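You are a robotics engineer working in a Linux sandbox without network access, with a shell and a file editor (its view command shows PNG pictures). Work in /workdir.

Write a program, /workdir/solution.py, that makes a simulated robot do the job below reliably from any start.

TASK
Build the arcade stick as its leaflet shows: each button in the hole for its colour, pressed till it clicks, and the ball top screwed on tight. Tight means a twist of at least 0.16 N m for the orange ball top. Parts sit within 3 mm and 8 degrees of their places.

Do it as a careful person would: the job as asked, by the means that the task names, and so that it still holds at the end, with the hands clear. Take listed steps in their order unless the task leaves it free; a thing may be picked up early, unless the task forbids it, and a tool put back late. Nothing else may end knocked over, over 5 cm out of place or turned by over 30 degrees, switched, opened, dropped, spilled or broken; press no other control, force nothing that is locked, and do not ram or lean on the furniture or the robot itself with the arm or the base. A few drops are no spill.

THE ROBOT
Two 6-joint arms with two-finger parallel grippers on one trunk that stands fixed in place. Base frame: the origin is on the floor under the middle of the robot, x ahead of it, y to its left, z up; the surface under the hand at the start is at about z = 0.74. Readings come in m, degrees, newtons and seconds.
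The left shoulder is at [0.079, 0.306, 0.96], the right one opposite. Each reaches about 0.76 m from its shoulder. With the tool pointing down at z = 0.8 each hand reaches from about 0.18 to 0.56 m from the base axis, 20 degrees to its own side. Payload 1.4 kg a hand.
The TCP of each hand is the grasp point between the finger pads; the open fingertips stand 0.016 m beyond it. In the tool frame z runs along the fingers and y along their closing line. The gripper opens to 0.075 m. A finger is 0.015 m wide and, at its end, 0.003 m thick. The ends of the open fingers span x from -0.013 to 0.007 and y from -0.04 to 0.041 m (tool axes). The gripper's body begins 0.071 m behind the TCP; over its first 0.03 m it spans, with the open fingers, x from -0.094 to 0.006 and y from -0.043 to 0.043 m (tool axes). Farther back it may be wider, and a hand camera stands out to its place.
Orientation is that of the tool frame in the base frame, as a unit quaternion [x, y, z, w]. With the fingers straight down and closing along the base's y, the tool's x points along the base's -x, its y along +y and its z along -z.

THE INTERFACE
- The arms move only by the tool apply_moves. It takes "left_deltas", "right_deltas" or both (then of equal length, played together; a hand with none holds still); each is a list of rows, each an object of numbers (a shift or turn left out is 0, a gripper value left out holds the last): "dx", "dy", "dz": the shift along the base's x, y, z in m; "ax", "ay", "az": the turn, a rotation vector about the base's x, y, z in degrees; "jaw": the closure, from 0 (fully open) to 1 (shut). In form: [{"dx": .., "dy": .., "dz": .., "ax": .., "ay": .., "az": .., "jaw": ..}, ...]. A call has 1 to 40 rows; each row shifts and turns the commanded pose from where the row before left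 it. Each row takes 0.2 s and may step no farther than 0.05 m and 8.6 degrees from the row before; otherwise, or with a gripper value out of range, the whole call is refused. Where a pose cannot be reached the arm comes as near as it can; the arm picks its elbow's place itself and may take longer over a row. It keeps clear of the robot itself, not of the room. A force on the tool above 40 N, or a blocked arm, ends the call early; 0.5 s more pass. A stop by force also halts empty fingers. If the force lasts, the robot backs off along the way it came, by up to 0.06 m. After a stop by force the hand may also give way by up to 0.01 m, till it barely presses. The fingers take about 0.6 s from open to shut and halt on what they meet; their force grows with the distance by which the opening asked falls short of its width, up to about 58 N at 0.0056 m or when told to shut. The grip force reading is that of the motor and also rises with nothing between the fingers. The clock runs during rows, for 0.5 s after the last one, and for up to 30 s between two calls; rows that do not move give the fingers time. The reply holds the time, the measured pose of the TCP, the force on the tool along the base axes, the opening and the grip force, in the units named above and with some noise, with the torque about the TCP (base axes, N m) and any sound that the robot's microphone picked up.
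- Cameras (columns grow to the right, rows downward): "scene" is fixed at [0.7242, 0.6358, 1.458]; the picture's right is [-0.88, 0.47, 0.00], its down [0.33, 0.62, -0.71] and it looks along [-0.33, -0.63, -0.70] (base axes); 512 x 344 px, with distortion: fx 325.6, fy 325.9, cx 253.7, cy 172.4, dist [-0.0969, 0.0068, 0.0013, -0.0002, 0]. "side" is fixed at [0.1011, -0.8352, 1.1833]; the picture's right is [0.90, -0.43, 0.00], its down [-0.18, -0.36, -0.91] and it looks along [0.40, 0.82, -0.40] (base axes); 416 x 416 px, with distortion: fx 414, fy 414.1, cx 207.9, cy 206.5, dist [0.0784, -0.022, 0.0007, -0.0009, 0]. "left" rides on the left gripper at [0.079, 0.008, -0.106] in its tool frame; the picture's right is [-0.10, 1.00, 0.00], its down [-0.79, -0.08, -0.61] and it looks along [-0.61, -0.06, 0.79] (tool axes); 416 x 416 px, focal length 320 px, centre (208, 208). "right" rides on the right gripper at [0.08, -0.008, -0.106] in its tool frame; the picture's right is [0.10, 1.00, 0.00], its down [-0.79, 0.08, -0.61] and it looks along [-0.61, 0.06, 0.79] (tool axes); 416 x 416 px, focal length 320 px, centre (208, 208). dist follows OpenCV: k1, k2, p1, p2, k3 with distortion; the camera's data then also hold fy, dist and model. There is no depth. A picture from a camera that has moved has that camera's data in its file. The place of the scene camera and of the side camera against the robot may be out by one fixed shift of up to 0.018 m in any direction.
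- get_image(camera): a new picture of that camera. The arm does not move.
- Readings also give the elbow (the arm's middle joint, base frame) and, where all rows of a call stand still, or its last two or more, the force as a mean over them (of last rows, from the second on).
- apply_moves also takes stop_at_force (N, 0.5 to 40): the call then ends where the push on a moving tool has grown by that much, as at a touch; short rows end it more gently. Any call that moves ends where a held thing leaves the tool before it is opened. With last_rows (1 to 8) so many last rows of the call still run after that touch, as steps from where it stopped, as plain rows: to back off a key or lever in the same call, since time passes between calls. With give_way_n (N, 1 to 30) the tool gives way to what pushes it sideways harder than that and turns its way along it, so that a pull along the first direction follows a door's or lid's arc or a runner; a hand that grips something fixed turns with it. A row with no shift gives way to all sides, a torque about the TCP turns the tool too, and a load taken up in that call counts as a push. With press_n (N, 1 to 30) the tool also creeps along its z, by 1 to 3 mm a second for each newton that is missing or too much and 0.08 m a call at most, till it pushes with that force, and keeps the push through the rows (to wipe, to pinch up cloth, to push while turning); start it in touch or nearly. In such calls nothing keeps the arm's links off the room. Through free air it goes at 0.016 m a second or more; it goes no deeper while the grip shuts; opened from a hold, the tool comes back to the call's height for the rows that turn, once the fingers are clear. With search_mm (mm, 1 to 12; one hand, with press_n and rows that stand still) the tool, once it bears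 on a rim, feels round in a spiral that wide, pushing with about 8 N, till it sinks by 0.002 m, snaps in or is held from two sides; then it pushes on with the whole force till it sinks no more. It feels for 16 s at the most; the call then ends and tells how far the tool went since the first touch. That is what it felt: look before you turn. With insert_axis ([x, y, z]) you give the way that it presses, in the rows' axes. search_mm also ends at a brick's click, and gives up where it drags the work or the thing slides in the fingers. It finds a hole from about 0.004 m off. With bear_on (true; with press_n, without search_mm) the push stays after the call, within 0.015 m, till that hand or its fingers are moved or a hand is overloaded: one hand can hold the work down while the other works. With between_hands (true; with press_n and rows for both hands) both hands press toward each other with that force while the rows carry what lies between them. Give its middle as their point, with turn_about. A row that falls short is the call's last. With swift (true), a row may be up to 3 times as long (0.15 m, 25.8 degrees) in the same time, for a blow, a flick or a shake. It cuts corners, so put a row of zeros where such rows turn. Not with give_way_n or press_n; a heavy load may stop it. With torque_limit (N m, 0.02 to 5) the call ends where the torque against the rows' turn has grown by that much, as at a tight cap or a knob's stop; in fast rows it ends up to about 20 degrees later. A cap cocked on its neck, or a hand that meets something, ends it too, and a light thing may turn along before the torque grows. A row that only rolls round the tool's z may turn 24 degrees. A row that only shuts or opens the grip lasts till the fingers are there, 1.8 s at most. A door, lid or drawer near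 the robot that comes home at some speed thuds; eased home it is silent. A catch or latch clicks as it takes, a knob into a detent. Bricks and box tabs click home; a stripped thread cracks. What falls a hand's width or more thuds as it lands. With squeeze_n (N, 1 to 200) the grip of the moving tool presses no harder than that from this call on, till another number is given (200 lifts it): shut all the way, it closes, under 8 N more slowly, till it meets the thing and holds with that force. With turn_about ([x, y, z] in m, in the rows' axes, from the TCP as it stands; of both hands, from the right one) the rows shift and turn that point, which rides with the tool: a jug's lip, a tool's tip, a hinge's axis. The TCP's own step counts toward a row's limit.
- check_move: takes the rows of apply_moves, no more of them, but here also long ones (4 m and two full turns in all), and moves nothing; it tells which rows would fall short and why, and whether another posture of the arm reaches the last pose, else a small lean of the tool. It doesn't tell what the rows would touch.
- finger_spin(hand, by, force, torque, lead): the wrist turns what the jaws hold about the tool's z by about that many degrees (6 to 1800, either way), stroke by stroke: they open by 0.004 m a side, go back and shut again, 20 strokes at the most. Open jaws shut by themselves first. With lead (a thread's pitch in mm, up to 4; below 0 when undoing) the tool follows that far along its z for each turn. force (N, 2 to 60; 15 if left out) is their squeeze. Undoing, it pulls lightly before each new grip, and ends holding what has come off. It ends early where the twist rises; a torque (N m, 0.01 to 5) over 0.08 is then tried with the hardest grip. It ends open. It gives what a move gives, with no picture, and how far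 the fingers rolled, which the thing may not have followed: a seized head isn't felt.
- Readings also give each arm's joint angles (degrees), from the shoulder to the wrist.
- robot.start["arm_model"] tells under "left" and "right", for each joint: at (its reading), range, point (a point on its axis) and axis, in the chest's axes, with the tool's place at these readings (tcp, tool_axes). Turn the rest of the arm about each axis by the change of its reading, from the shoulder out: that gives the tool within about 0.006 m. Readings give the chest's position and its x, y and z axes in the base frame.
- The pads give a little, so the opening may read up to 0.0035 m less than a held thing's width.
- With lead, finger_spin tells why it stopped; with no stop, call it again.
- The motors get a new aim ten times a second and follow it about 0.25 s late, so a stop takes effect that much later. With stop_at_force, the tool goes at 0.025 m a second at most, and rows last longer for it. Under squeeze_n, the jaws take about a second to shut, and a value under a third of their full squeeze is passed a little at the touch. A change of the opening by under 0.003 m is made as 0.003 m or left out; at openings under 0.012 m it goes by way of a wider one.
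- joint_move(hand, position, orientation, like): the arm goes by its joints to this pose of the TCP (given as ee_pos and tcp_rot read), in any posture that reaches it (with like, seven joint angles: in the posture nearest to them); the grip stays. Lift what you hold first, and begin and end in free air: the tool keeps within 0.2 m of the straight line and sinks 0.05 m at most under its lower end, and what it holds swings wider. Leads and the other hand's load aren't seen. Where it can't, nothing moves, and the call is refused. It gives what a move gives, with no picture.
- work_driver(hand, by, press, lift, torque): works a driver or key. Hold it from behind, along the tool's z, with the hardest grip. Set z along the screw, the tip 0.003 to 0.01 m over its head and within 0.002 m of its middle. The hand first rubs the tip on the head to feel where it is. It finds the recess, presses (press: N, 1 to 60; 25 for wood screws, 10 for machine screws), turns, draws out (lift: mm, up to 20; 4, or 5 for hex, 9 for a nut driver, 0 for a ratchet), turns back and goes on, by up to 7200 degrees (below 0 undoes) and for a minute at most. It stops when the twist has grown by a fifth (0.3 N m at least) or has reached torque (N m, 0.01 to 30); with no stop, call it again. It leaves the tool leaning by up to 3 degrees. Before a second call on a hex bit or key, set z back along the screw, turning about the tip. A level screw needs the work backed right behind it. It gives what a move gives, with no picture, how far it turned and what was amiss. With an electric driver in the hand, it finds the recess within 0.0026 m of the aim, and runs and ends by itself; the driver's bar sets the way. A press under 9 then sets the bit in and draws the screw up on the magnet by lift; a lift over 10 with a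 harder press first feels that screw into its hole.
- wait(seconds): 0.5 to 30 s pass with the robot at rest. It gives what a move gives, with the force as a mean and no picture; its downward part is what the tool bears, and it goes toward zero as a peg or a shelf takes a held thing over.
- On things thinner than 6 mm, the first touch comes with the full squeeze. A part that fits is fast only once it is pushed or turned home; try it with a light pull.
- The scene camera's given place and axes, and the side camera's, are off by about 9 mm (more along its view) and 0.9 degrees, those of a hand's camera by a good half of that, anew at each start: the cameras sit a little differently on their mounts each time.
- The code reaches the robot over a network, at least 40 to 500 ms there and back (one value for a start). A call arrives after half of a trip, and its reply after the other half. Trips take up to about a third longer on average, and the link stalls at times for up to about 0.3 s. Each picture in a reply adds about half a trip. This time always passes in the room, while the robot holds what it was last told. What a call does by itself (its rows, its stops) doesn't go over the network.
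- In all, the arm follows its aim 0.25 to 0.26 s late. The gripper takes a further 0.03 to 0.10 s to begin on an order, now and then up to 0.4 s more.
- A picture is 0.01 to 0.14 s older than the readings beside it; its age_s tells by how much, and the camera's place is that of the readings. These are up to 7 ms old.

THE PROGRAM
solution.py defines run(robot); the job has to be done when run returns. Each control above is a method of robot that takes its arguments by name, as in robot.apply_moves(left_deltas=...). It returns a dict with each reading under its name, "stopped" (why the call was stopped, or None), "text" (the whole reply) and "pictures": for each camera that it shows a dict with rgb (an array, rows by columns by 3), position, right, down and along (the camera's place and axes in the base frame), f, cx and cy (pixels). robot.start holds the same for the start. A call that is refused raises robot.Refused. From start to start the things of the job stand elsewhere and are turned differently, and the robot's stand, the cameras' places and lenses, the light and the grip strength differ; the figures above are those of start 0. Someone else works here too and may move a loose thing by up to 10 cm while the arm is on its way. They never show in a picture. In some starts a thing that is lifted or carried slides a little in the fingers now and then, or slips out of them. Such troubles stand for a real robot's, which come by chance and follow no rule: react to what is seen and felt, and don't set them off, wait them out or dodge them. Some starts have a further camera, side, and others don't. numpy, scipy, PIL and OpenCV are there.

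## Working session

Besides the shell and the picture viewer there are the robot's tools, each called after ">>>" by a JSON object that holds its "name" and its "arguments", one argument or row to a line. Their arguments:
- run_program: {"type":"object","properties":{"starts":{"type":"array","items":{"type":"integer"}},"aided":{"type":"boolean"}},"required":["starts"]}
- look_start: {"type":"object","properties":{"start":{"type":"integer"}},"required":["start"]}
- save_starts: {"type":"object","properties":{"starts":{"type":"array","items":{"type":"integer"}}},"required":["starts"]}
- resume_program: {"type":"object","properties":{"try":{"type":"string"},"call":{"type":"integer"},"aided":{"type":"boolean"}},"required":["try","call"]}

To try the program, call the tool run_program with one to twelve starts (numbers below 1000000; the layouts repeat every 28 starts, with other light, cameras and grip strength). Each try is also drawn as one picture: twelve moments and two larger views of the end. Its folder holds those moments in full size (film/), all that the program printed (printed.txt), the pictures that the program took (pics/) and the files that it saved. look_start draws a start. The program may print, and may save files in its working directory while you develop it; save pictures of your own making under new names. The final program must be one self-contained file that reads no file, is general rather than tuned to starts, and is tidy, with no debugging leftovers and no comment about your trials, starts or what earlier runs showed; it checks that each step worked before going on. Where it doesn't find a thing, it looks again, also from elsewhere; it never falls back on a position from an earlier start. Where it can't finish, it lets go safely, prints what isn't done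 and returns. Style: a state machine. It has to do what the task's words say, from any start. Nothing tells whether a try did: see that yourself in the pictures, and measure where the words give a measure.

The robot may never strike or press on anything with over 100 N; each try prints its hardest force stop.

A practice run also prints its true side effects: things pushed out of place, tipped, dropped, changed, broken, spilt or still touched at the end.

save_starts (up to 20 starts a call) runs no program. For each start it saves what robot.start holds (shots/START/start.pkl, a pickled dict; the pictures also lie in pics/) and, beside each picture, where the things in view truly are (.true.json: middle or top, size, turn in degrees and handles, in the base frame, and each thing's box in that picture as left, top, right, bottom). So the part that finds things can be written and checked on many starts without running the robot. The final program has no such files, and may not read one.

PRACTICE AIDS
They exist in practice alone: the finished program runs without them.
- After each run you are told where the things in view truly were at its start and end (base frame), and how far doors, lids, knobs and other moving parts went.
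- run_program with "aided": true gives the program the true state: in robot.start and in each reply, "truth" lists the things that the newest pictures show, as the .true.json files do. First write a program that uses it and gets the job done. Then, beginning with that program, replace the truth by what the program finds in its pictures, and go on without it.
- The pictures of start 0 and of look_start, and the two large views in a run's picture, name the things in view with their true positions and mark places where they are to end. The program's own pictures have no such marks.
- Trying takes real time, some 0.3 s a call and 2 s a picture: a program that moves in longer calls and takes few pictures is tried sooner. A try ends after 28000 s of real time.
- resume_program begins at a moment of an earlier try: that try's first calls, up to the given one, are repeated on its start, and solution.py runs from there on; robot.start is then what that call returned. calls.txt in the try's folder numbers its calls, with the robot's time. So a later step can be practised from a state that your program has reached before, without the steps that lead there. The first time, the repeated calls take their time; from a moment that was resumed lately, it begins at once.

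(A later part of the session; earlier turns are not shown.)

```bash
cd /workdir && cat src/m*.py > solution.py && cat src/m4b_find.py
```

```text
# ---------------------------------------------------------------------------------------------
# Finding the loose parts, and what else is on the table

# Colours, as log(red / green) and log(blue / green), with their spreads.
TINTS = {'red': (1.25, -0.4, 0.4, 0.4), 'yellow': (0.23, -1.7, 0.2, 0.65),
         'green': (-0.7, -0.8, 0.4, 0.4), 'blue': (-0.35, 0.55, 0.35, 0.35),
         'purple': (0.6, 0.7, 0.3, 0.4), 'orange': (0.75, -1.5, 0.2, 0.6),
         'white': (0.04, -0.1, 0.13, 0.22), 'black': (0.18, -0.28, 0.35, 0.5),
         'wood': (0.23, -0.42, 0.13, 0.22), 'brown': (0.3, -0.22, 0.2, 0.25)}
# Under a sheen, a vivid colour keeps its hue: that, its spread (degrees) and the least saturation.
HUES = {'red': (4, 10, 0.3), 'orange': (24, 5, 0.5), 'yellow': (47, 9, 0.42),
        'green': (124, 28, 0.17), 'blue': (221, 18, 0.2), 'purple': (282, 25, 0.2)}
LIT_WOOD = np.array([4.94, 4.7, 4.33])      # the table with its sheen, as logarithms of its colours

# For each kind of part: its colour, the height at which to look for it, the radius of a spot
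# that it fills, and a radius beyond it (mm).
LOOKS = {**{f'{colour} button': (colour, 20, 11, 28)
            for colour in ('red', 'yellow', 'green', 'blue', 'purple', 'white')},
         'ball top': ('orange', 20, 11, 28), 'dust washer': ('white', 11, 20, 32),
         'shaft cover': ('black', 11, 8, 24), 'palm rest': ('brown', 11, 0, 0)}

MAP_REACH = length(MAP_POINTS[..., None, :] - ARM_BASES).min(-1)      # from the nearer arm
PATCH = CELL * np.moveaxis(np.mgrid[-28:29, -28:29], 0, -1)


def averaged(image, region):
    """For each cell of a map, its mean over a region of the PATCH round that cell."""
    margin = min(np.argwhere(region).min(), len(region) - 1 - np.argwhere(region).max())
    kernel = np.float32(region[margin:len(region) - margin, margin:len(region) - margin])
    return cv2.filter2D(np.float32(image), -1, kernel / kernel.sum(),
                        borderType=cv2.BORDER_CONSTANT)


def ring(inner, outer):
    return (length(PATCH) >= inner) & (length(PATCH) <= outer)


def likeness(logs, shown, colour):
    """How much (up to 1) a map, given by the logarithms of its colours, shows a colour."""
    if colour == 'brown':
        return np.clip(logs @ [5, -10, 5], -1, 0.5)
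    red, blue, red_spread, blue_spread = TINTS[colour]
    like = np.exp(-((logs[..., 0] - logs[..., 1] - red) / red_spread) ** 2
                  - ((logs[..., 2] - logs[..., 1] - blue) / blue_spread) ** 2)
    if colour in ('white', 'black'):
        light, around = logs[..., 2] if colour == 'white' else logs.max(2), ring(25 * MM, 45 * MM)
        contrast = light - averaged(light * shown, around) / (averaged(shown, around) + 1e-4)
        like = like * np.clip(2 * contrast if colour == 'white' else -1.5 * contrast - 0.3, 0, 1)
    if colour in HUES:
        hue, spread, palest = HUES[colour]
        hsv = cv2.cvtColor(np.float32(np.exp(logs)), cv2.COLOR_RGB2HSV)
        by_hue = np.exp(-(((hsv[..., 0] - hue + 180) % 360 - 180) / spread) ** 2)
        like = np.maximum(like, by_hue * np.clip((hsv[..., 1] - palest) / 0.2, 0, 1))
    return like


def in_sight(view, points, bench):
    """Whether the view shows points, which the case or the robot's body may hide."""
    toward = unit(view.eye - points)
    shown = view.shows(view.project(points), 3) & (toward[..., 2] > np.sin(17 * DEG))
    points, toward, clear = points[shown], toward[shown], True
    for solid in (bench.case_solid(), PLATFORM):
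        for height in solid.pose[2, 3] + solid.half[2] * np.array([-0.7, 0.2, 0.95]):
            way = np.maximum(height - points[:, 2:], 0) / toward[:, 2:]
            clear = clear & (solid.distance(points + way * toward) > 0)
    shown[shown] = clear
    return shown


def beyond_case(bench, places):
    return (abs((places - bench.case[:2, 3]) @ bench.case[:2, :2]) - CASE_HALF).max(-1)


def ground(bench, places):
    """The level of the table, or of the case's top, at places."""
    return TABLE + CASE_HEIGHT * (beyond_case(bench, places) < 0)


def colour_maps(views, bench, height, colours):
    """Maps of colours, as the views show them at a height over the ground; and where they do."""
    points = map_at(ground(bench, MAP_POINTS) + height)
    sums, total = np.zeros((len(colours),) + points.shape[:2]), np.zeros(points.shape[:2])
    for view in views:
        shown = in_sight(view, points, bench)
        smooth = cv2.GaussianBlur(view.rgb, (0, 0), 1)
        image = sample(smooth, view.project(points), cv2.INTER_LINEAR)
        weight = shown * (0.3 / length(points - view.eye)) ** 2
        sums += [weight * likeness(np.log(image + 8), shown, colour) for colour in colours]
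        total += weight
    return dict(zip(colours, sums / (total + 0.1))), total > 0


def spot_votes(image, inner, outer, vivid):
    """How much a spot stands out against all sides; a vivid one may have its like beside it."""
    sector = np.rint(bearing(PATCH) / (30 * DEG)) % 12
    sides = [averaged(image, ring(outer, outer + 14 * MM) & (sector == k)) for k in range(12)]
    return averaged(image, ring(0, inner)) - (2 * np.mean(sides, 0) if vivid else np.max(sides, 0))


def bar_votes(image, yaw):
    """How much a bar of the palm rest's size stands out against both sides."""
    local = PATCH @ turn('z', yaw)[:2, :2]
    beyond = (abs(local) - REST.half[:2]).max(-1)
    sides = [averaged(image, (beyond > 0) & (beyond < 25 * MM) & (sign * local[..., 1] > 0))
             for sign in (-1, 1)]
    return averaged(image, beyond < 0) - np.max(sides, 0)


def likely_places(views, bench, names):
    """For each kind of part, places and yaws at which the views seem to show it, the best first."""
    maps = {}
    for height in {LOOKS[name][1] for name in names}:
        colours = sorted({LOOKS[name][0] for name in names if LOOKS[name][1] == height})
        maps[height], seen = colour_maps(views, bench, height * MM, colours + ['wood'])
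    floor = (maps[height]['wood'] > 0.15) | ~seen | (beyond_case(bench, MAP_POINTS) < 0)
    free = (MAP_REACH < 0.77) & (abs(beyond_case(bench, MAP_POINTS)) > 6 * MM)
    for solid in bench.on_case():
        free &= solid.distance(map_at(solid.pose[2, 3])) > 4 * MM
    for part in bench.loose:
        free &= length(MAP_POINTS - part.place[:2]) > 12 * MM
    holes = carry(bench.case, RING_MIDDLES[:-1])[:, :2]
    places = {}
    for name in names:
        colour, height, inner, outer = LOOKS[name]
        if inner:
            votes = spot_votes(maps[height][colour], inner * MM, outer * MM, colour in HUES)[None]
        else:
            votes = np.array([bar_votes(maps[height][colour], yaw)
                              for yaw in np.arange(0, 180, 5) * DEG])
        best = votes.max(0) * free * averaged(floor, ring(30 * MM, 60 * MM))
        if colour == 'black':
            best *= length(MAP_POINTS[..., None, :] - holes).min(-1) > 26 * MM
        least = 0.22 if colour in HUES else 0.12
        cells = np.argwhere((best == cv2.dilate(best, np.ones((9, 9)))) & (best > least))
        places[name] = [(MAP_POINTS[i, j], votes[:, i, j].argmax() * np.pi / len(votes))
                        for i, j in cells[np.argsort(-best[tuple(cells.T)])][:12]]
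    return places


def unobstructed(view, bench, points, part=None):
    """The view with those things masked that stand between it and the points of a part."""
    points = points[::len(points) // 24 + 1]
    way = points[:, None] + (view.eye - points)[:, None] * np.linspace(0.12, 1, 30)[:, None] ** 1.5
    return view.without(solid.corners() for solid in bench.things(part) + [PLATFORM]
                        if solid.distance(way).min() < 0 < solid.distance(points).mean())


def best_views(views, bench, points, count, part=None):
    """The views that show the points of a part best, taken from places apart from each other."""
    middle, chosen = points.mean(0), []
    merits = [in_sight(view, points, bench).mean() ** 2 / length(middle - view.eye)
              for view in views]
    for k in np.argsort(merits)[::-1]:
        if merits[k] > max(0.3 * max(merits), 0.5) and len(chosen) < count and all(
                length(views[k].eye - view.eye) > 30 * MM for view in chosen):
            view = unobstructed(views[k], bench, points, part)
            chosen += [view] * bool(view.shows(view.project(points), 2, BY_THING).mean() > 0.5)
    return chosen


def silhouette(view, points):
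    return cv2.fillConvexPoly(0 * view.hidden, cv2.convexHull(np.int32(view.project(points))), 1)


def sticks_out(view, points, colour):
    """Whether the view shows a vivid colour some way outside the points, too."""
    scale = length(points[0] - view.eye) / view.focal[0]
    beyond = scale * cv2.distanceTransform(1 - silhouette(view, points), cv2.DIST_L2, 3)
    band = (beyond > 3 * MM) & (beyond < 8 * MM) & (view.hidden == 0)
    like = likeness(np.log(cv2.GaussianBlur(view.rgb, (0, 0), 1) + 8), band, colour)
    return (like[band] > 0.4).sum() > 0.08 * band.sum()


def has_colour(view, points, colour, background):
    """Whether the view shows the colour within the points, rather than that of the background."""
    inside = silhouette(view, points)
    around = cv2.dilate(inside, np.ones((25, 25))) - inside
    inside, around = (view.rgb[mask > view.hidden] for mask in (inside, around))
    if not len(inside) or not len(around):
        return False
    logs = np.log(np.median(inside, 0) + 8)
    contrast = logs.mean() - np.log(np.percentile(around, 30) + 8)
    if colour == 'brown':      # under a sheen, a trace of red is all that is left of it
        return logs[0] - logs[1] > 0.08
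    if colour in (background, 'black'):
        return contrast > 0.2 if colour == background else contrast < -0.15
    own, other = (length(logs[::2] - logs[1] - TINTS[name][:2]) for name in (colour, background))
    return own < 1.4 * other


def fit_in_views(views, shape, guess, draws):
    """Fits a part to one view after the other; its score is then the mean over the views."""
    scores = []
    for view in views:
        blur = transfer(view.eye, guess.pose[:3, 3]) @ view.arm.doubt(view.q)
        guess = fit_part(view, shape, guess, draws, blur)
        scores.append(guess.merit)
        if max(scores) < 0.2 * len(scores):
            break
    guess.score = sum(scores) / (len(views) + 0.3)
    return guess


def resting_guesses(shape, place, yaw, level):
    """The ways in which a part may lie at a place, the usual one first."""
    levels = [level + RAILS_HEIGHT, level] if shape is WASHER and level == TABLE else [level]
    ways = [(yaw, tilt, level) for level in levels for tilt in shape.stands]
    ways += [(turned, tilt, level) for tilt in shape.lies
             for turned in np.arange(0, 180 if shape.reversible else 360, 30) * DEG]
    for turned, tilt, level in ways:
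        pose = shape.lying(place, turned, tilt, level)
        swing = 10 * DEG if tilt in shape.lies else 3 * DEG * (shape is REST)
        pivot = transfer(np.r_[place, level], pose[:3, 3])
        yield Guess(pose, pivot @ columns(6 * MM, 6 * MM, 0.5 * MM, 0, 0, swing))


def leaning_guesses(bench, shape, near):
    """The ways in which a part that has fallen may lean on something, near a pose."""
    place, yaw = near[:2, 3], bearing(near[:3, 0])
    for turned, tilt in np.multiply(shape.leans, DEG):
        pose = shift(*place) @ turn('z', yaw + turned) @ turn('y', tilt) @ shift(*-shape.middle)
        pose = shape.resting(pose, ground(bench, carry(pose, shape.hull())[:, :2]))
        yield Guess(pose, columns(6 * MM, 6 * MM, 5 * MM, 4 * DEG, 4 * DEG, 3 * DEG))


def cocked_guesses(bench, shape, place):
    """The ways in which a button that has fallen may stick in one of the holes near a place."""
    holes = [step.seat(bench.case, 0) for step in bench.steps if step.shape in BUTTONS]
    spreads = columns(3 * MM, 3 * MM, 3 * MM, 12 * DEG, 12 * DEG, 0)
    guess = Guess(shift(z=-14 * MM), transfer(14 * MM * UP, np.zeros(3)) @ spreads)
    return [guess.carried(hole @ turn('z', yaw) @ shift(3 * MM, 0, 8 * MM) @ turn('y', 42 * DEG))
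            for hole in holes if shape in BUTTONS and length(hole[:2, 3] - place) < 28 * MM
            for yaw in np.arange(0, 360, 45) * DEG]


def sliding_guesses(shape, pose):
    """The places along its length where the palm rest may be, since its long edges fit there."""
    spreads = columns(7 * MM, MM, 2 * MM, DEG, DEG, DEG / 2)
    return [Guess(shift(x=along), spreads).carried(pose)
            for along in np.arange(-100, 101, 20) * MM if shape is REST]


def examine(views, bench, name, place, yaw, habit, part=None):
    """How the views show a kind of part to lie at about a place; or None.

    habit is the edge score by which the usual way of lying is preferred to the others.
    """
    shape, level, fits = SHAPES[name], ground(bench, place), []
    among_rings = LOOKS[name][0] == 'white' and level > TABLE      # whose holes look like it
    guesses = list(resting_guesses(shape, place, yaw, level))
    views = best_views(views, bench, carry(guesses[0].pose, shape.hull()), 3, part)
    if not views:
        return None

    def best_with(guesses, draws, handicap):
        for guess in guesses:
            fit = fit_in_views(views, shape, guess, draws)
            outline = carry(fit.pose, shape.hull())
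            hollow = among_rings and np.mean([has_colour(view, outline, 'white', 'white')
                                              for view in views]) <= 0.5
            fit.score -= handicap + 0.4 * (hollow or bench.is_taken(shape.solids(fit.pose)))
            fits.append(fit)
        return max(fits, key=lambda fit: fit.score)

    best_with(guesses[:1], 6, 0)
    best = best_with(guesses[1:], 6, habit)
    if 0.15 < best.score < 0.55:
        best_with(leaning_guesses(bench, shape, best.pose), 20, habit + 0.08)
        best = best_with(cocked_guesses(bench, shape, place), 40, habit)
    return best_with(sliding_guesses(shape, best.pose), 6, habit + 0.04)


def find_parts(views, bench, names, habit):
    """Looks for a loose part for each of the names, and notes on the bench those that it finds."""
    kinds = [name for name in LOOKS if name in names]
    for name, places in likely_places(views, bench, kinds).items():
        shape, count, fits = SHAPES[name], names.count(name), []
        for place, yaw in places:
            taken = ([part.place for part in bench.loose]
                     + [fit.pose[:3, 3] for fit in fits if fit.score > 0.4])
            if sum(fit.score > 0.55 for fit in fits) < count and all(
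                    length(place - other[:2]) > 22 * MM for other in taken):
                fits += filter(None, [examine(views, bench, name, place, yaw, habit)])
        fits = sorted((fit for fit in fits if fit.score > 0.38), key=lambda fit: -fit.score)
        for fit in fits[:count]:
            plain = 'button' in name and fit.score > 0.5 and tilt_of(fit.pose) < DEG
            bench.loose.append(Part(name, shape, fit, studied=plain))


def find_hole(views, bench, centre, expected):
    """The direction of the hole of a ball: as the views show it, else as expected."""
    rng = np.random.default_rng(0)
    directions = unit(rng.normal(size=(6000, 3)))
    across = unit(np.cross(directions, rng.normal(size=(6000, 3))))
    rim = circle(1, 0, 8)[:, :2] @ np.stack([across, np.cross(directions, across)], 1)
    mouths = centre + BALL.middle[2] * directions
    guess = Guess(shift(*centre - BALL.middle), columns(MM, MM, MM, 0, 0, 0))
    sums, total = 0, 0.3
    for view in views:
        fit = fit_in_views([view], BALL, guess, 1)
        places = mouths + fit.seen[:3, 3] + BALL.middle - centre
        red = np.log(cv2.GaussianBlur(view.rgb[..., 0], (0, 0), 0.8) + 8)
        inner, outer = (sample(red, view.project(places[:, None] + radius * rim), cv2.INTER_LINEAR)
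                        for radius in (1.6 * MM, 5 * MM))
        facing = (unit(view.eye - places) * directions).sum(1)
        weight = np.clip(facing - 0.3, 0, 1) * in_sight(view, places, bench) * (fit.score > 0.25)
        sums, total = sums + weight * (outer.min(1) - inner.mean(1)), total + weight
    darkness = sums / total
    if np.max(darkness) < 0.12:
        return expected
    near = directions @ directions[darkness.argmax()] > np.cos(20 * DEG)
    return unit(np.maximum(darkness - darkness.max() / 2, 0) * near @ directions)


def shows_underside(views, rest):
    """Whether the views show the palm rest's grey underside where its wooden top should be."""
    top, shares = carry(rest, REST.hull() * [0.9, 0.5, 0] + REST.height * UP), []
    for view in views:
        warmth, pixels = np.log(view.rgb + 8) @ np.float32([1, 0, -1]), view.project(top)
        on_top = sample(warmth, pixels[None])[0][view.shows(pixels, 2)]
        shares += list(on_top / np.percentile(warmth, 70))
    return np.median(shares or 1) < 0.3


def along_rails(views, washer):
    """The washer's pose, turned so that its x runs along the rails on which it lies."""
    foot = shift(*washer[:2, 3], TABLE)

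    def merit(yaw):
        board = foot @ turn('z', yaw) @ shift(y=-RAILS_PLACE)
        doubt = transfer(foot[:3, 3], board[:3, 3]) @ columns(MM, MM, 0, 0, 0, 3 * DEG)
        fits = [fit_part(view, BOARD, Guess(board, doubt), draws=3) for view in views]
        return sum(fit.merit for fit in fits), np.mean([
            yaw + step_between(board, fit.pose)[5] for fit in fits])

    _, yaw = max(map(merit, np.arange(0, 360, 8) * DEG))
    return shift(*washer[:3, 3]) @ turn('z', yaw)


def case_in(view, bench):
    """The case as the view shows it between what stands on it, near where it is thought to be."""
    view = view.without(solid.corners() for solid in bench.on_case())
    return fit_case(view, Guess(bench.case, columns(MM, MM, 0, 0, 0, 0.3 * DEG)))


def hanging_guess(step, case):
    """The ways in which a part may have got stuck on the way to its seat."""
    if step.shape in BUTTONS:          # cocked in the hole, it leans on the rim
        pose, pivot = step.seat(case, -5 * MM), 9 * MM
        spreads = 1.5 * MM, 1.5 * MM, 4 * MM, 25 * DEG, 25 * DEG, 0
    else:
        way, tilt = step.rims[0] - step.home - step.leeway / 2, 5 * DEG * (step.shape is not BALL)
        pose, pivot = step.seat(case, step.rims[0] - way / 2), step.shape.middle[2]
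        spreads = 0.8 * MM, 0.8 * MM, way / 3, tilt, tilt, DEG * (step.shape is REST)
    return Guess(pose, transfer(pivot * UP, np.zeros(3)) @ columns(*spreads))


def fit_at_seat(view, bench, step, leeway):
    """By what edge score the view speaks for a part being in its seat, at most leeway short of
    home; and if it rather shows the part hanging above that, how."""
    height, head, colour = step.home + leeway / 2, step.shape.head, LOOKS[step.name][0]
    points = carry(step.seat(bench.case, height), head.hull())
    case = case_in(view.without([points]), bench)
    if case is None or view.shows(view.project(points), 2).mean() <= (0.7 if head is REST else 0.3):
        return 0, None
    view, slack = unobstructed(view, bench, points), 0.6 * MM if case.matched > 40 else 1.2 * MM
    play = columns(*leeway / 3 * UP + slack, 0, 0, DEG / 2 * (head is REST))
    home = fit_part(view, head, Guess(step.seat(case.pose, height), play), draws=4)
    askew = fit_part(view, head, hanging_guess(step, case.pose), draws=150)
    slid = [fit_part(view, head, guess, draws=6) for guess in sliding_guesses(head, askew.pose)]
    askew = max([askew] + slid, key=lambda fit: fit.merit)
    for fit in (home, askew):
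        fit.score *= has_colour(view, carry(fit.seen, head.hull()), colour, 'white')
    plain = home.score > (0.5 if head is REST else 0.28) and home.surprise < 4
    if 'button' in step.name and colour in HUES:
        view = view.without(solid.corners() for solid in bench.on_case())
        plain = plain and not sticks_out(view, carry(home.seen, head.hull()), colour)
    blends = head is COVER and unit(view.eye - points[0])[2] > 0.9      # from above, it looks grey
    lead = np.clip(home.score - askew.merit + 0.1, -0.18, 0.12 if plain else 0 if blends else -0.05)
    askew.pose = bench.case @ invert(case.pose) @ askew.pose
    return lead, askew if lead < 0.05 and askew.score > 0.4 else None


def room_on_table(solids):
    """For each cell of the map, its distance from the solids just above the table."""
    points = map_at(TABLE + 10 * MM)
    return reduce(np.minimum, (solid.distance(points) for solid in solids))


def hull_of(cells):
    """The cells of the map within the convex hull of some."""
    hull = np.zeros(cells.shape, np.uint8)
    return cv2.fillConvexPoly(hull, cv2.convexHull(np.int32(np.argwhere(cells)[:, ::-1])), 1) > 0


def log_colours(view, points):
    return np.log(sample(view.rgb, view.project(points), cv2.INTER_LINEAR) + 8)


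def usual_colour(views, bench, points):
    """The logarithms of the colour that the views mostly show at the points."""
    logs = np.vstack([log_colours(view, points[None])[0][in_sight(view, points, bench)]
                      for view in views])
    return np.median(logs - logs[:, 1:2], 0) + np.median(logs[:, 1])


def white_balance(views, bench):
    """The gains for a camera's colours with which its views show the case's top as grey."""
    top = map_at(TABLE + CASE_HEIGHT + MM)[beyond_case(bench, MAP_POINTS) < 0]
    colour = np.exp(usual_colour(views, bench, top)) - 8
    return colour.mean() / colour


class Terrain:
    """Where the table is bare, and how high the things that are no part of the job may be."""

    def __init__(self, views, bench):
        room = room_on_table(bench.things())
        known, points = room < 18 * MM, map_at(TABLE)
        bench.firm |= hull_of(known)       # between things that stand on it, the table is there
        usual = {arm: usual_colour([view for view in views if view.arm is arm], bench,
                                   points[bench.firm][::7]) for arm in {view.arm for view in views}}
        wood, seen = np.zeros(known.shape), np.zeros(known.shape, bool)
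        for view in views:
            view = view.without(carry(part.guess.pose, part.shape.hull()) for part in bench.loose
                                if view.frames(view.project(part.place), -40))
            shown = in_sight(view, points, bench)
            logs = log_colours(view, points) - usual[view.arm] + LIT_WOOD
            shown &= logs.mean(2) > LIT_WOOD.mean() - 0.7      # dark things take on the wood's tint
            wood = np.maximum(wood, shown * likeness(logs, shown, 'wood'))
            seen |= shown
        wooden = ndimage.binary_opening(ndimage.median_filter(wood, 3) > 0.4)
        labels, _ = ndimage.label(wooden | known)
        self.bare = labels == np.bincount(labels[known]).argmax()
        taken = ndimage.binary_opening(seen & ~self.bare & hull_of(self.bare))
        taken = ndimage.binary_propagation(taken & (room > 60 * MM), mask=taken)      # no shadows
        taken = ndimage.binary_fill_holes(taken)
        heights = taken * (25 * MM + 2 * CELL * ndimage.distance_transform_edt(taken))
        levels = np.arange(27) * 2 * CELL
        self.field = 2 * CELL * ndimage.distance_transform_edt(
            ndimage.maximum_filter(heights, 2)[::2, ::2, None] <= levels)
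        self.bounds = np.r_[MAP_CORNER, TABLE] + np.outer([0, 2 * CELL], self.field.shape)

    def distance(self, points):
        cells = np.moveaxis(points - self.bounds[0], -1, 0) / (2 * CELL)
        return ndimage.map_coordinates(self.field, cells, order=1, cval=1.0) - CELL

    def is_bare(self, points):
        return ndimage.map_coordinates(self.bare, ((points[:, :2] - MAP_CORNER) / CELL).T, order=0)


def free_places(bench, solids, needed):
    """Places spread over the bare table, near the case, with so much room round them."""
    room = np.minimum(CELL * ndimage.distance_transform_edt(bench.terrain.bare),
                      room_on_table(solids))
    merit = (np.minimum(room, needed + 30 * MM) - 0.3 * abs(MAP_REACH - 0.38)
             - 0.1 * beyond_case(bench, MAP_POINTS))
    handy = (abs(MAP_REACH - 0.4) <= 0.2) & (MAP_POINTS[..., 0] >= 0.2)
    merit[(room < needed) | ~handy | ~bench.firm] = -np.inf
    places = []
    while len(places) < 12 and merit.max() > -np.inf:
        places.append(MAP_POINTS[np.unravel_index(merit.argmax(), merit.shape)])
        merit[length(MAP_POINTS - places[-1]) < 80 * MM] = -np.inf
    return places


def spots_for(bench, part, lying):
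    """Poses in which a part can be set down: standing, and if need be on its side."""
    shape, solids = part.shape, bench.solids(part)
    if bench.rack is not None:
        if shape is WASHER and not lying:
            return [bench.rack]
        solids.append(drum(bench.rack, 90 * MM, -0.1, 0.1))
    places = free_places(bench, solids, min(length(shape.hull()[:, :2]).max(), 55 * MM) + 25 * MM)
    yaws = np.arange(0, 180, 20 if shape is REST else 180) * DEG
    ways = [(place, yaw, 0.0) for place in places for yaw in yaws]
    if lying:
        ways += [(place, yaw * DEG, tilt) for place in places[:3] for yaw in range(0, 360, 45)
                 for tilt in ((np.pi / 2,) if shape in (BALL, REST) else shape.lies)]
    spots = [shape.lying(*way, TABLE) for way in ways]
    if shape is REST:
        line = np.linspace(-1, 1, 12)[:, None] * [REST.half[0], 0, 0] + REST.middle
        spots = [spot for spot in spots
                 if min(solid.distance(carry(spot, line)).min() for solid in solids) > 40 * MM
                 and bench.terrain.is_bare(carry(spot, line)).all()]
    return spots
```

```bash
cd /workdir && cat src/m4_bench.py; cat runs/074_start313/printed.txt | head -40; python3 lg.py pics 074_start313 440 476
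```

```text
# ---------------------------------------------------------------------------------------------
# The job, and what is known about the things on the table

@dataclass
class Step:
    """A step of the leaflet. Heights are those of the part's foot above the case's top."""
    name: str
    shape: Shape
    place: np.ndarray
    home: float
    rims: tuple            # the heights at which the part has to slip into or over something
    release: float         # the height at which it is let go
    care: float            # how much a leaning tool is to be avoided
    leeway: float = 0.0    # how far it stays short of home till it is pressed or screwed

    def seat(self, case, height=None):
        return case @ shift(*self.place, self.home if height is None else height)


def button_step(colour, shape, place):
    return Step(f'{colour} button', shape, place, -21 * MM, (0.0,), -10 * MM, 1.0, MM)


SHAFT_TIP, SHAFT_SHOULDER = 42 * MM, 32 * MM
STEPS = (
    [button_step(*step) for step in zip(('white', 'purple'), [SMALL_BUTTON] * 2, SMALL_HOLES)]
    + [button_step(colour, BIG_BUTTON, place) for colour, place in zip(
        ('red', 'yellow', 'green', 'blue', 'green', 'blue', 'red', 'yellow'), BIG_HOLES)]
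    + [Step('shaft cover', COVER, STICK, 0.0, (SHAFT_TIP, SHAFT_SHOULDER), 12 * MM, 4.0),
       Step('dust washer', WASHER, STICK, 0.0, (COVER.height,), 12 * MM, 4.0),
       Step('ball top', BALL, STICK, SHAFT_SHOULDER, (SHAFT_TIP,), 36 * MM, 4.0, 5 * MM),
       Step('palm rest', REST, PEGS.mean(0), 0.0, (6 * MM,), 0.0, 2.0)])
SHAPES = {step.name: step.shape for step in STEPS}


@dataclass(eq=False)
class Part:
    name: str
    shape: Shape
    guess: Guess
    studied: bool = False      # whether it has been looked at from close by where it lies

    @property
    def place(self):
        return carry(self.guess.pose, self.shape.middle[None])[0]


ARM_BASES = np.array([(0.06, 0.3), (0.06, -0.3)])
PLATFORM = block(np.eye(4), (-0.11, -0.43, 0.80), (0.168, 0.43, 0.877))
ROBOT_BODY = ([PLATFORM, drum(shift(-0.08), 0.05, 0.87, 1.6)]
              + [drum(shift(*base), 0.068, 0.87, 1.0) for base in ARM_BASES])


class Bench:
    """The case, the parts fitted to it, the loose parts and whatever else is in the way."""

    def __init__(self):
        self.case, self.fitted, self.loose = None, [], []
        self.terrain = self.rack = None       # the rack is the washer's pose on its rails
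        self.firm = False                     # the map's cells at which the table is sure to be

    @property
    def steps(self):
        """The steps that are still to do."""
        return STEPS[len(self.fitted):]

    def missing(self):
        """The names of the parts that are needed and whose places are not known."""
        needed = Counter(step.name for step in self.steps)
        return list((needed - Counter(part.name for part in self.loose)).elements())

    def with_case(self, case):
        other = copy.copy(self)
        other.case = case
        return other

    def on_case(self):
        """Solids of what stands on the case."""
        solids = [drum(self.case @ shift(*STICK), 4.5 * MM, 0, SHAFT_TIP)]
        solids += [drum(self.case @ shift(*peg), 4 * MM, 0, 8 * MM) for peg in PEGS]
        return solids + [solid for step in self.fitted
                         for solid in step.shape.solids(step.seat(self.case))]

    def is_taken(self, solids):
        """Whether a fitted part reaches well into any of the solids."""
        return any(solid.distance(carry(step.seat(self.case), step.shape.hull())).min() < -5 * MM
                   for step in self.fitted for solid in solids)

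    def case_solid(self):
        return block(self.case, np.r_[-CASE_HALF, -CASE_HEIGHT], np.r_[CASE_HALF, 0])

    def things(self, without=None):
        """Solids of the things of the job."""
        solids = [solid for part in self.loose if part is not without
                  for solid in part.shape.solids(part.guess.pose)]
        return solids if self.case is None else solids + [self.case_solid()] + self.on_case()

    def solids(self, without=None):
        return self.things(without) + ROBOT_BODY + [self.terrain] * (self.terrain is not None)
Fitted: white button.
Fitted: purple button.
Fitted: red button.
Setback: the hand does not get at the yellow button.
Fitted: yellow button.
Fitted: green button.
Fitted: blue button.
Fitted: green button.
Setback: the blue button is not where it was seen.
Fitted: blue button.
Fitted: red button.
Fitted: yellow button.
Fitted: shaft cover.
Setback: the dust washer is not in its seat.
Setback: the hand does not get at the dust washer.
Setback: the hand does not get at the dust washer.
Fitted: dust washer.
Fitted: ball top.
Fitted: palm rest.
The arcade stick is built.
```

View /workdir/v/a.png

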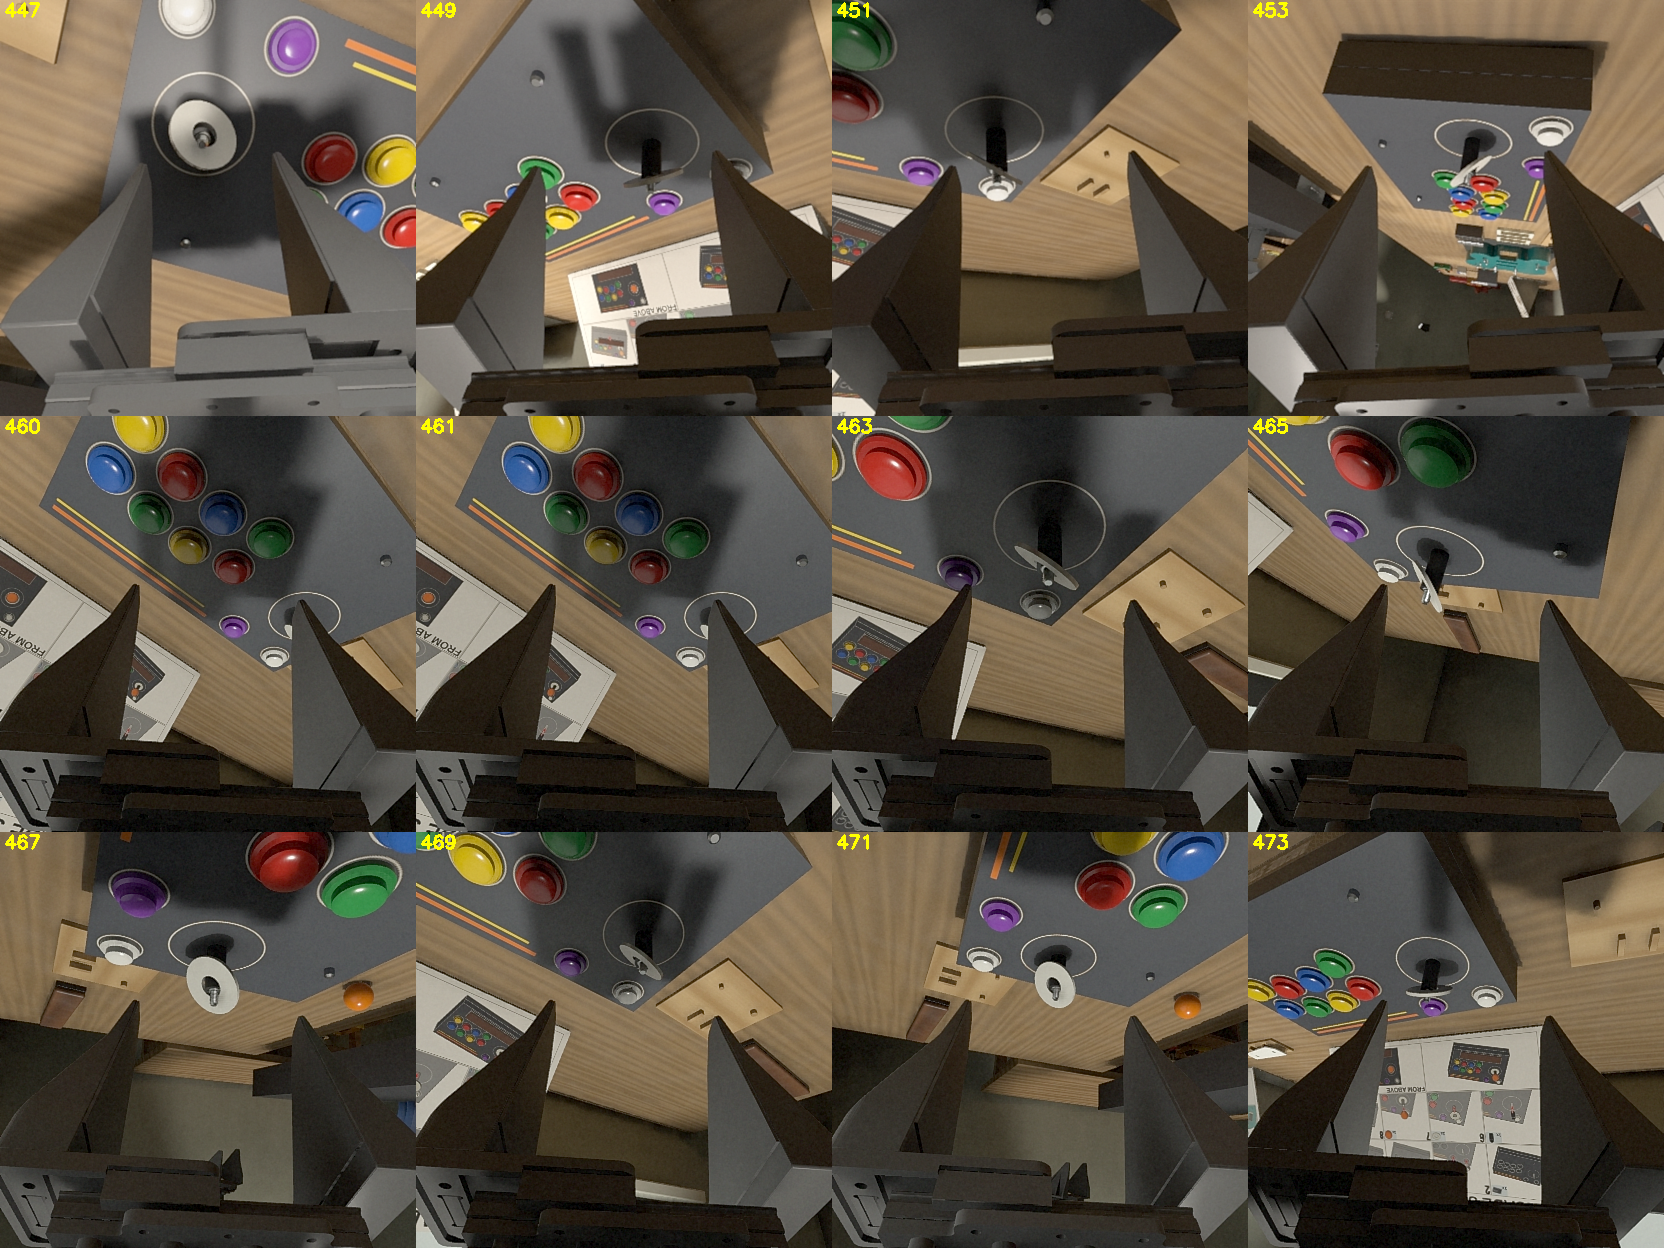

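```bash
cd /workdir && sed -n 405,482p runs/074_start313/calls.txt | cut -c1-150; grep -v colour runs/075_start313/trace.txt | tail -60 | cut -c1-200
```

```text
405 927.9 s apply_moves
406 928.1 s get_image
407 932.8 s apply_moves
408 933.1 s get_image
409 942.8 s apply_moves
410 943.1 s get_image
411 946.4 s apply_moves
412 946.7 s get_image
413 949.6 s apply_moves
414 949.9 s get_image
415 951.0 s apply_moves
416 952.2 s apply_moves
417 954.2 s apply_moves
418 963.0 s apply_moves
419 967.4 s apply_moves
420 968.9 s apply_moves
421 969.2 s get_image
422 972.6 s apply_moves
423 981.4 s apply_moves
424 982.9 s apply_moves
425 991.7 s apply_moves
426 993.2 s apply_moves
427 995.9 s apply_moves
428 997.5 s apply_moves
429 997.7 s get_image
430 1001.0 s apply_moves
431 1009.8 s apply_moves
432 1011.3 s apply_moves
433 1020.1 s apply_moves
434 1021.7 s apply_moves
435 1024.3 s apply_moves
436 1025.5 s apply_moves
437 1025.8 s get_image
438 1029.3 s apply_moves
439 1038.0 s apply_moves
440 1039.6 s apply_moves
441 1048.4 s apply_moves
442 1049.8 s apply_moves
443 1051.9 s apply_moves
444 1053.2 s apply_moves
445 1054.3 s apply_moves
446 1056.3 s apply_moves
447 1056.6 s get_image
448 1062.7 s apply_moves
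449 1062.9 s get_image
450 1069.2 s apply_moves
451 1069.5 s get_image
452 1075.7 s apply_moves
453 1076.0 s get_image
454 1077.6 s apply_moves
455 1078.6 s apply_moves
456 1080.7 s apply_moves
457 1089.5 s apply_moves
458 1091.7 s apply_moves
459 1098.3 s apply_moves
460 1098.6 s get_image
461 1099.1 s get_image
462 1103.0 s apply_moves
463 1103.3 s get_image
464 1109.9 s apply_moves
465 1110.1 s get_image
466 1118.8 s apply_moves
467 1119.1 s get_image
468 1125.7 s apply_moves
469 1126.0 s get_image
470 1132.3 s apply_moves
471 1132.5 s get_image
472 1138.2 s apply_moves
473 1138.5 s get_image
474 1146.4 s apply_moves
475 1146.7 s get_image
476 1157.3 s apply_moves
477 1159.0 s apply_moves
478 1159.3 s get_image
479 1166.2 s apply_moves
480 1166.5 s get_image
481 1204.3 s apply_moves
482 1204.6 s get_image
289-298 pick 6s 0.65/0.4 0.55/0.9 0.46/0.5 
298-306 bring 8s 0.48/1.2 0.48/1.2 0.50/1.9 
306-307 inspect 1s 0.74/0.9 0.78/3.7 
307-311 press 3s  
311-311 choose 0s  === blue button 
311-311 plan 1s  right cost 2.7 lean 0 direct
311-320 pick 5s 0.68/0.6 0.67/0.3 0.69/1.0 
320-328 bring 7s 0.68/1.1 0.70/1.6 0.70/1.6 
328-329 inspect 1s 0.79/3.5 0.83/3.6 
329-333 press 3s  
333-333 choose 0s  === red button 
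333-333 plan 0s  right cost 3.1 lean 0 direct
333-342 pick 5s 0.84/0.9 0.82/1.4 0.72/0.3 
342-350 bring 7s 0.49/1.0 0.49/0.5 0.49/0.3 
350-351 inspect 1s 0.70/0.9 0.72/2.6 
351-355 press 3s  
355-355 choose 0s  === yellow button 
355-355 plan 1s  right cost 4.1 lean 15 direct
355-364 pick 5s 0.63/0.0 0.61/0.5 0.42/0.6 
364-372 bring 7s 0.56/1.7 0.56/0.7 0.56/0.6 
372-373 inspect 1s 0.75/0.9 0.78/4.0 
373-377 press 3s  
377-377 choose 0s  === shaft cover 
377-382 study 6s 0.30/1.8 0.13/3.1 0.51/1.4 0.27/0.6 0.39/1.9 0.28/1.9 
382-382 plan 2s  right cost 0.9 lean 10 direct
382-394 pick 10s 0.69/0.5 0.70/1.3 0.61/0.7 
394-403 bring 8s 0.47/1.2 0.47/0.5 0.47/0.5 
403-404 inspect 1s 0.65/1.0 0.65/1.6 
404-404 choose 0s  === dust washer 
404-410 study 9s 0.06/0.7 0.02/1.6 0.08/2.3 -0.04/1.7 0.09/1.7 -0.04/1.1 
410-410 plan 1s  left cost 6.4 lean 10 direct
410-421 pick 7s 0.93/0.9 0.91/1.4 0.93/0.8 0.93/1.0 
421-447 bring 66s 0.39/4.1 0.83/1.3 0.83/1.3 0.83/0.2 0.83/0.2 0.83/0.2 SETBACK the dust washer does not go in
447-448 recover 1s  
448-474 bring 63s 0.79/1.3 0.79/0.5 0.79/0.4 0.76/1.3 0.76/0.5 0.76/0.4 SETBACK the dust washer does not go in
474-475 recover 1s  
475-481 put_aside 5s 0.82/1.3 0.82/0.7 0.82/0.7 
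481-485 reassess 5s  
485-485 choose 0s  === dust washer 
485-490 study 7s 0.03/0.7 0.09/0.7 0.03/1.2 0.11/2.0 -0.02/2.4 0.06/1.7 
490-490 plan 1s  left cost 6.5 lean 20 direct
490-499 pick 6s 0.89/1.0 0.83/2.0 0.75/0.4 
499-507 bring 7s 0.64/2.5 0.64/0.9 0.64/0.9 
507-508 inspect 1s 0.76/0.7 0.77/1.6 
508-508 choose 0s  === ball top 
508-516 study 7s 0.90/1.2 0.83/2.6 0.88/0.6 0.84/3.7 0.83/1.6 0.90/0.9 
516-516 plan 1s  right cost 1.6 lean 0 direct
516-528 pick 10s 0.85/0.5 0.82/1.0 0.67/0.5 
528-536 bring 9s 0.71/1.5 0.71/0.7 0.71/0.7 
536-537 inspect 1s 0.87/1.0 0.87/0.8 
589    stop stopped in row 11 (right hand): the torque grew by the amoun [(-90.0, 0.74), (132.0, 0.828)]
596    stop stopped in row 4 (right hand): the torque grew by the amount [(-90.0, 0.74), (128.0, 0.828)]
537-600 screw 93s 0.76/0.8 0.76/2.6 
600-600 choose 0s  === palm rest 
600-607 study 7s 0.43/0.6 0.48/2.4 0.39/2.4 0.47/0.7 0.20/0.2 0.15/0.3 
607-607 plan 12s  left cost 14.4 lean 15 direct
607-620 pick 8s 0.73/2.1 0.73/1.0 0.76/0.6 0.77/1.6 0.79/1.0 
620-630 bring 16s 0.82/2.0 0.86/1.7 0.86/1.6 
630-642 inspect 12s 0.87/0.7 0.87/3.0 0.70/1.3 0.60/2.4 0.51/2.1 0.49/2.7 
642-647 finish 3s  
```

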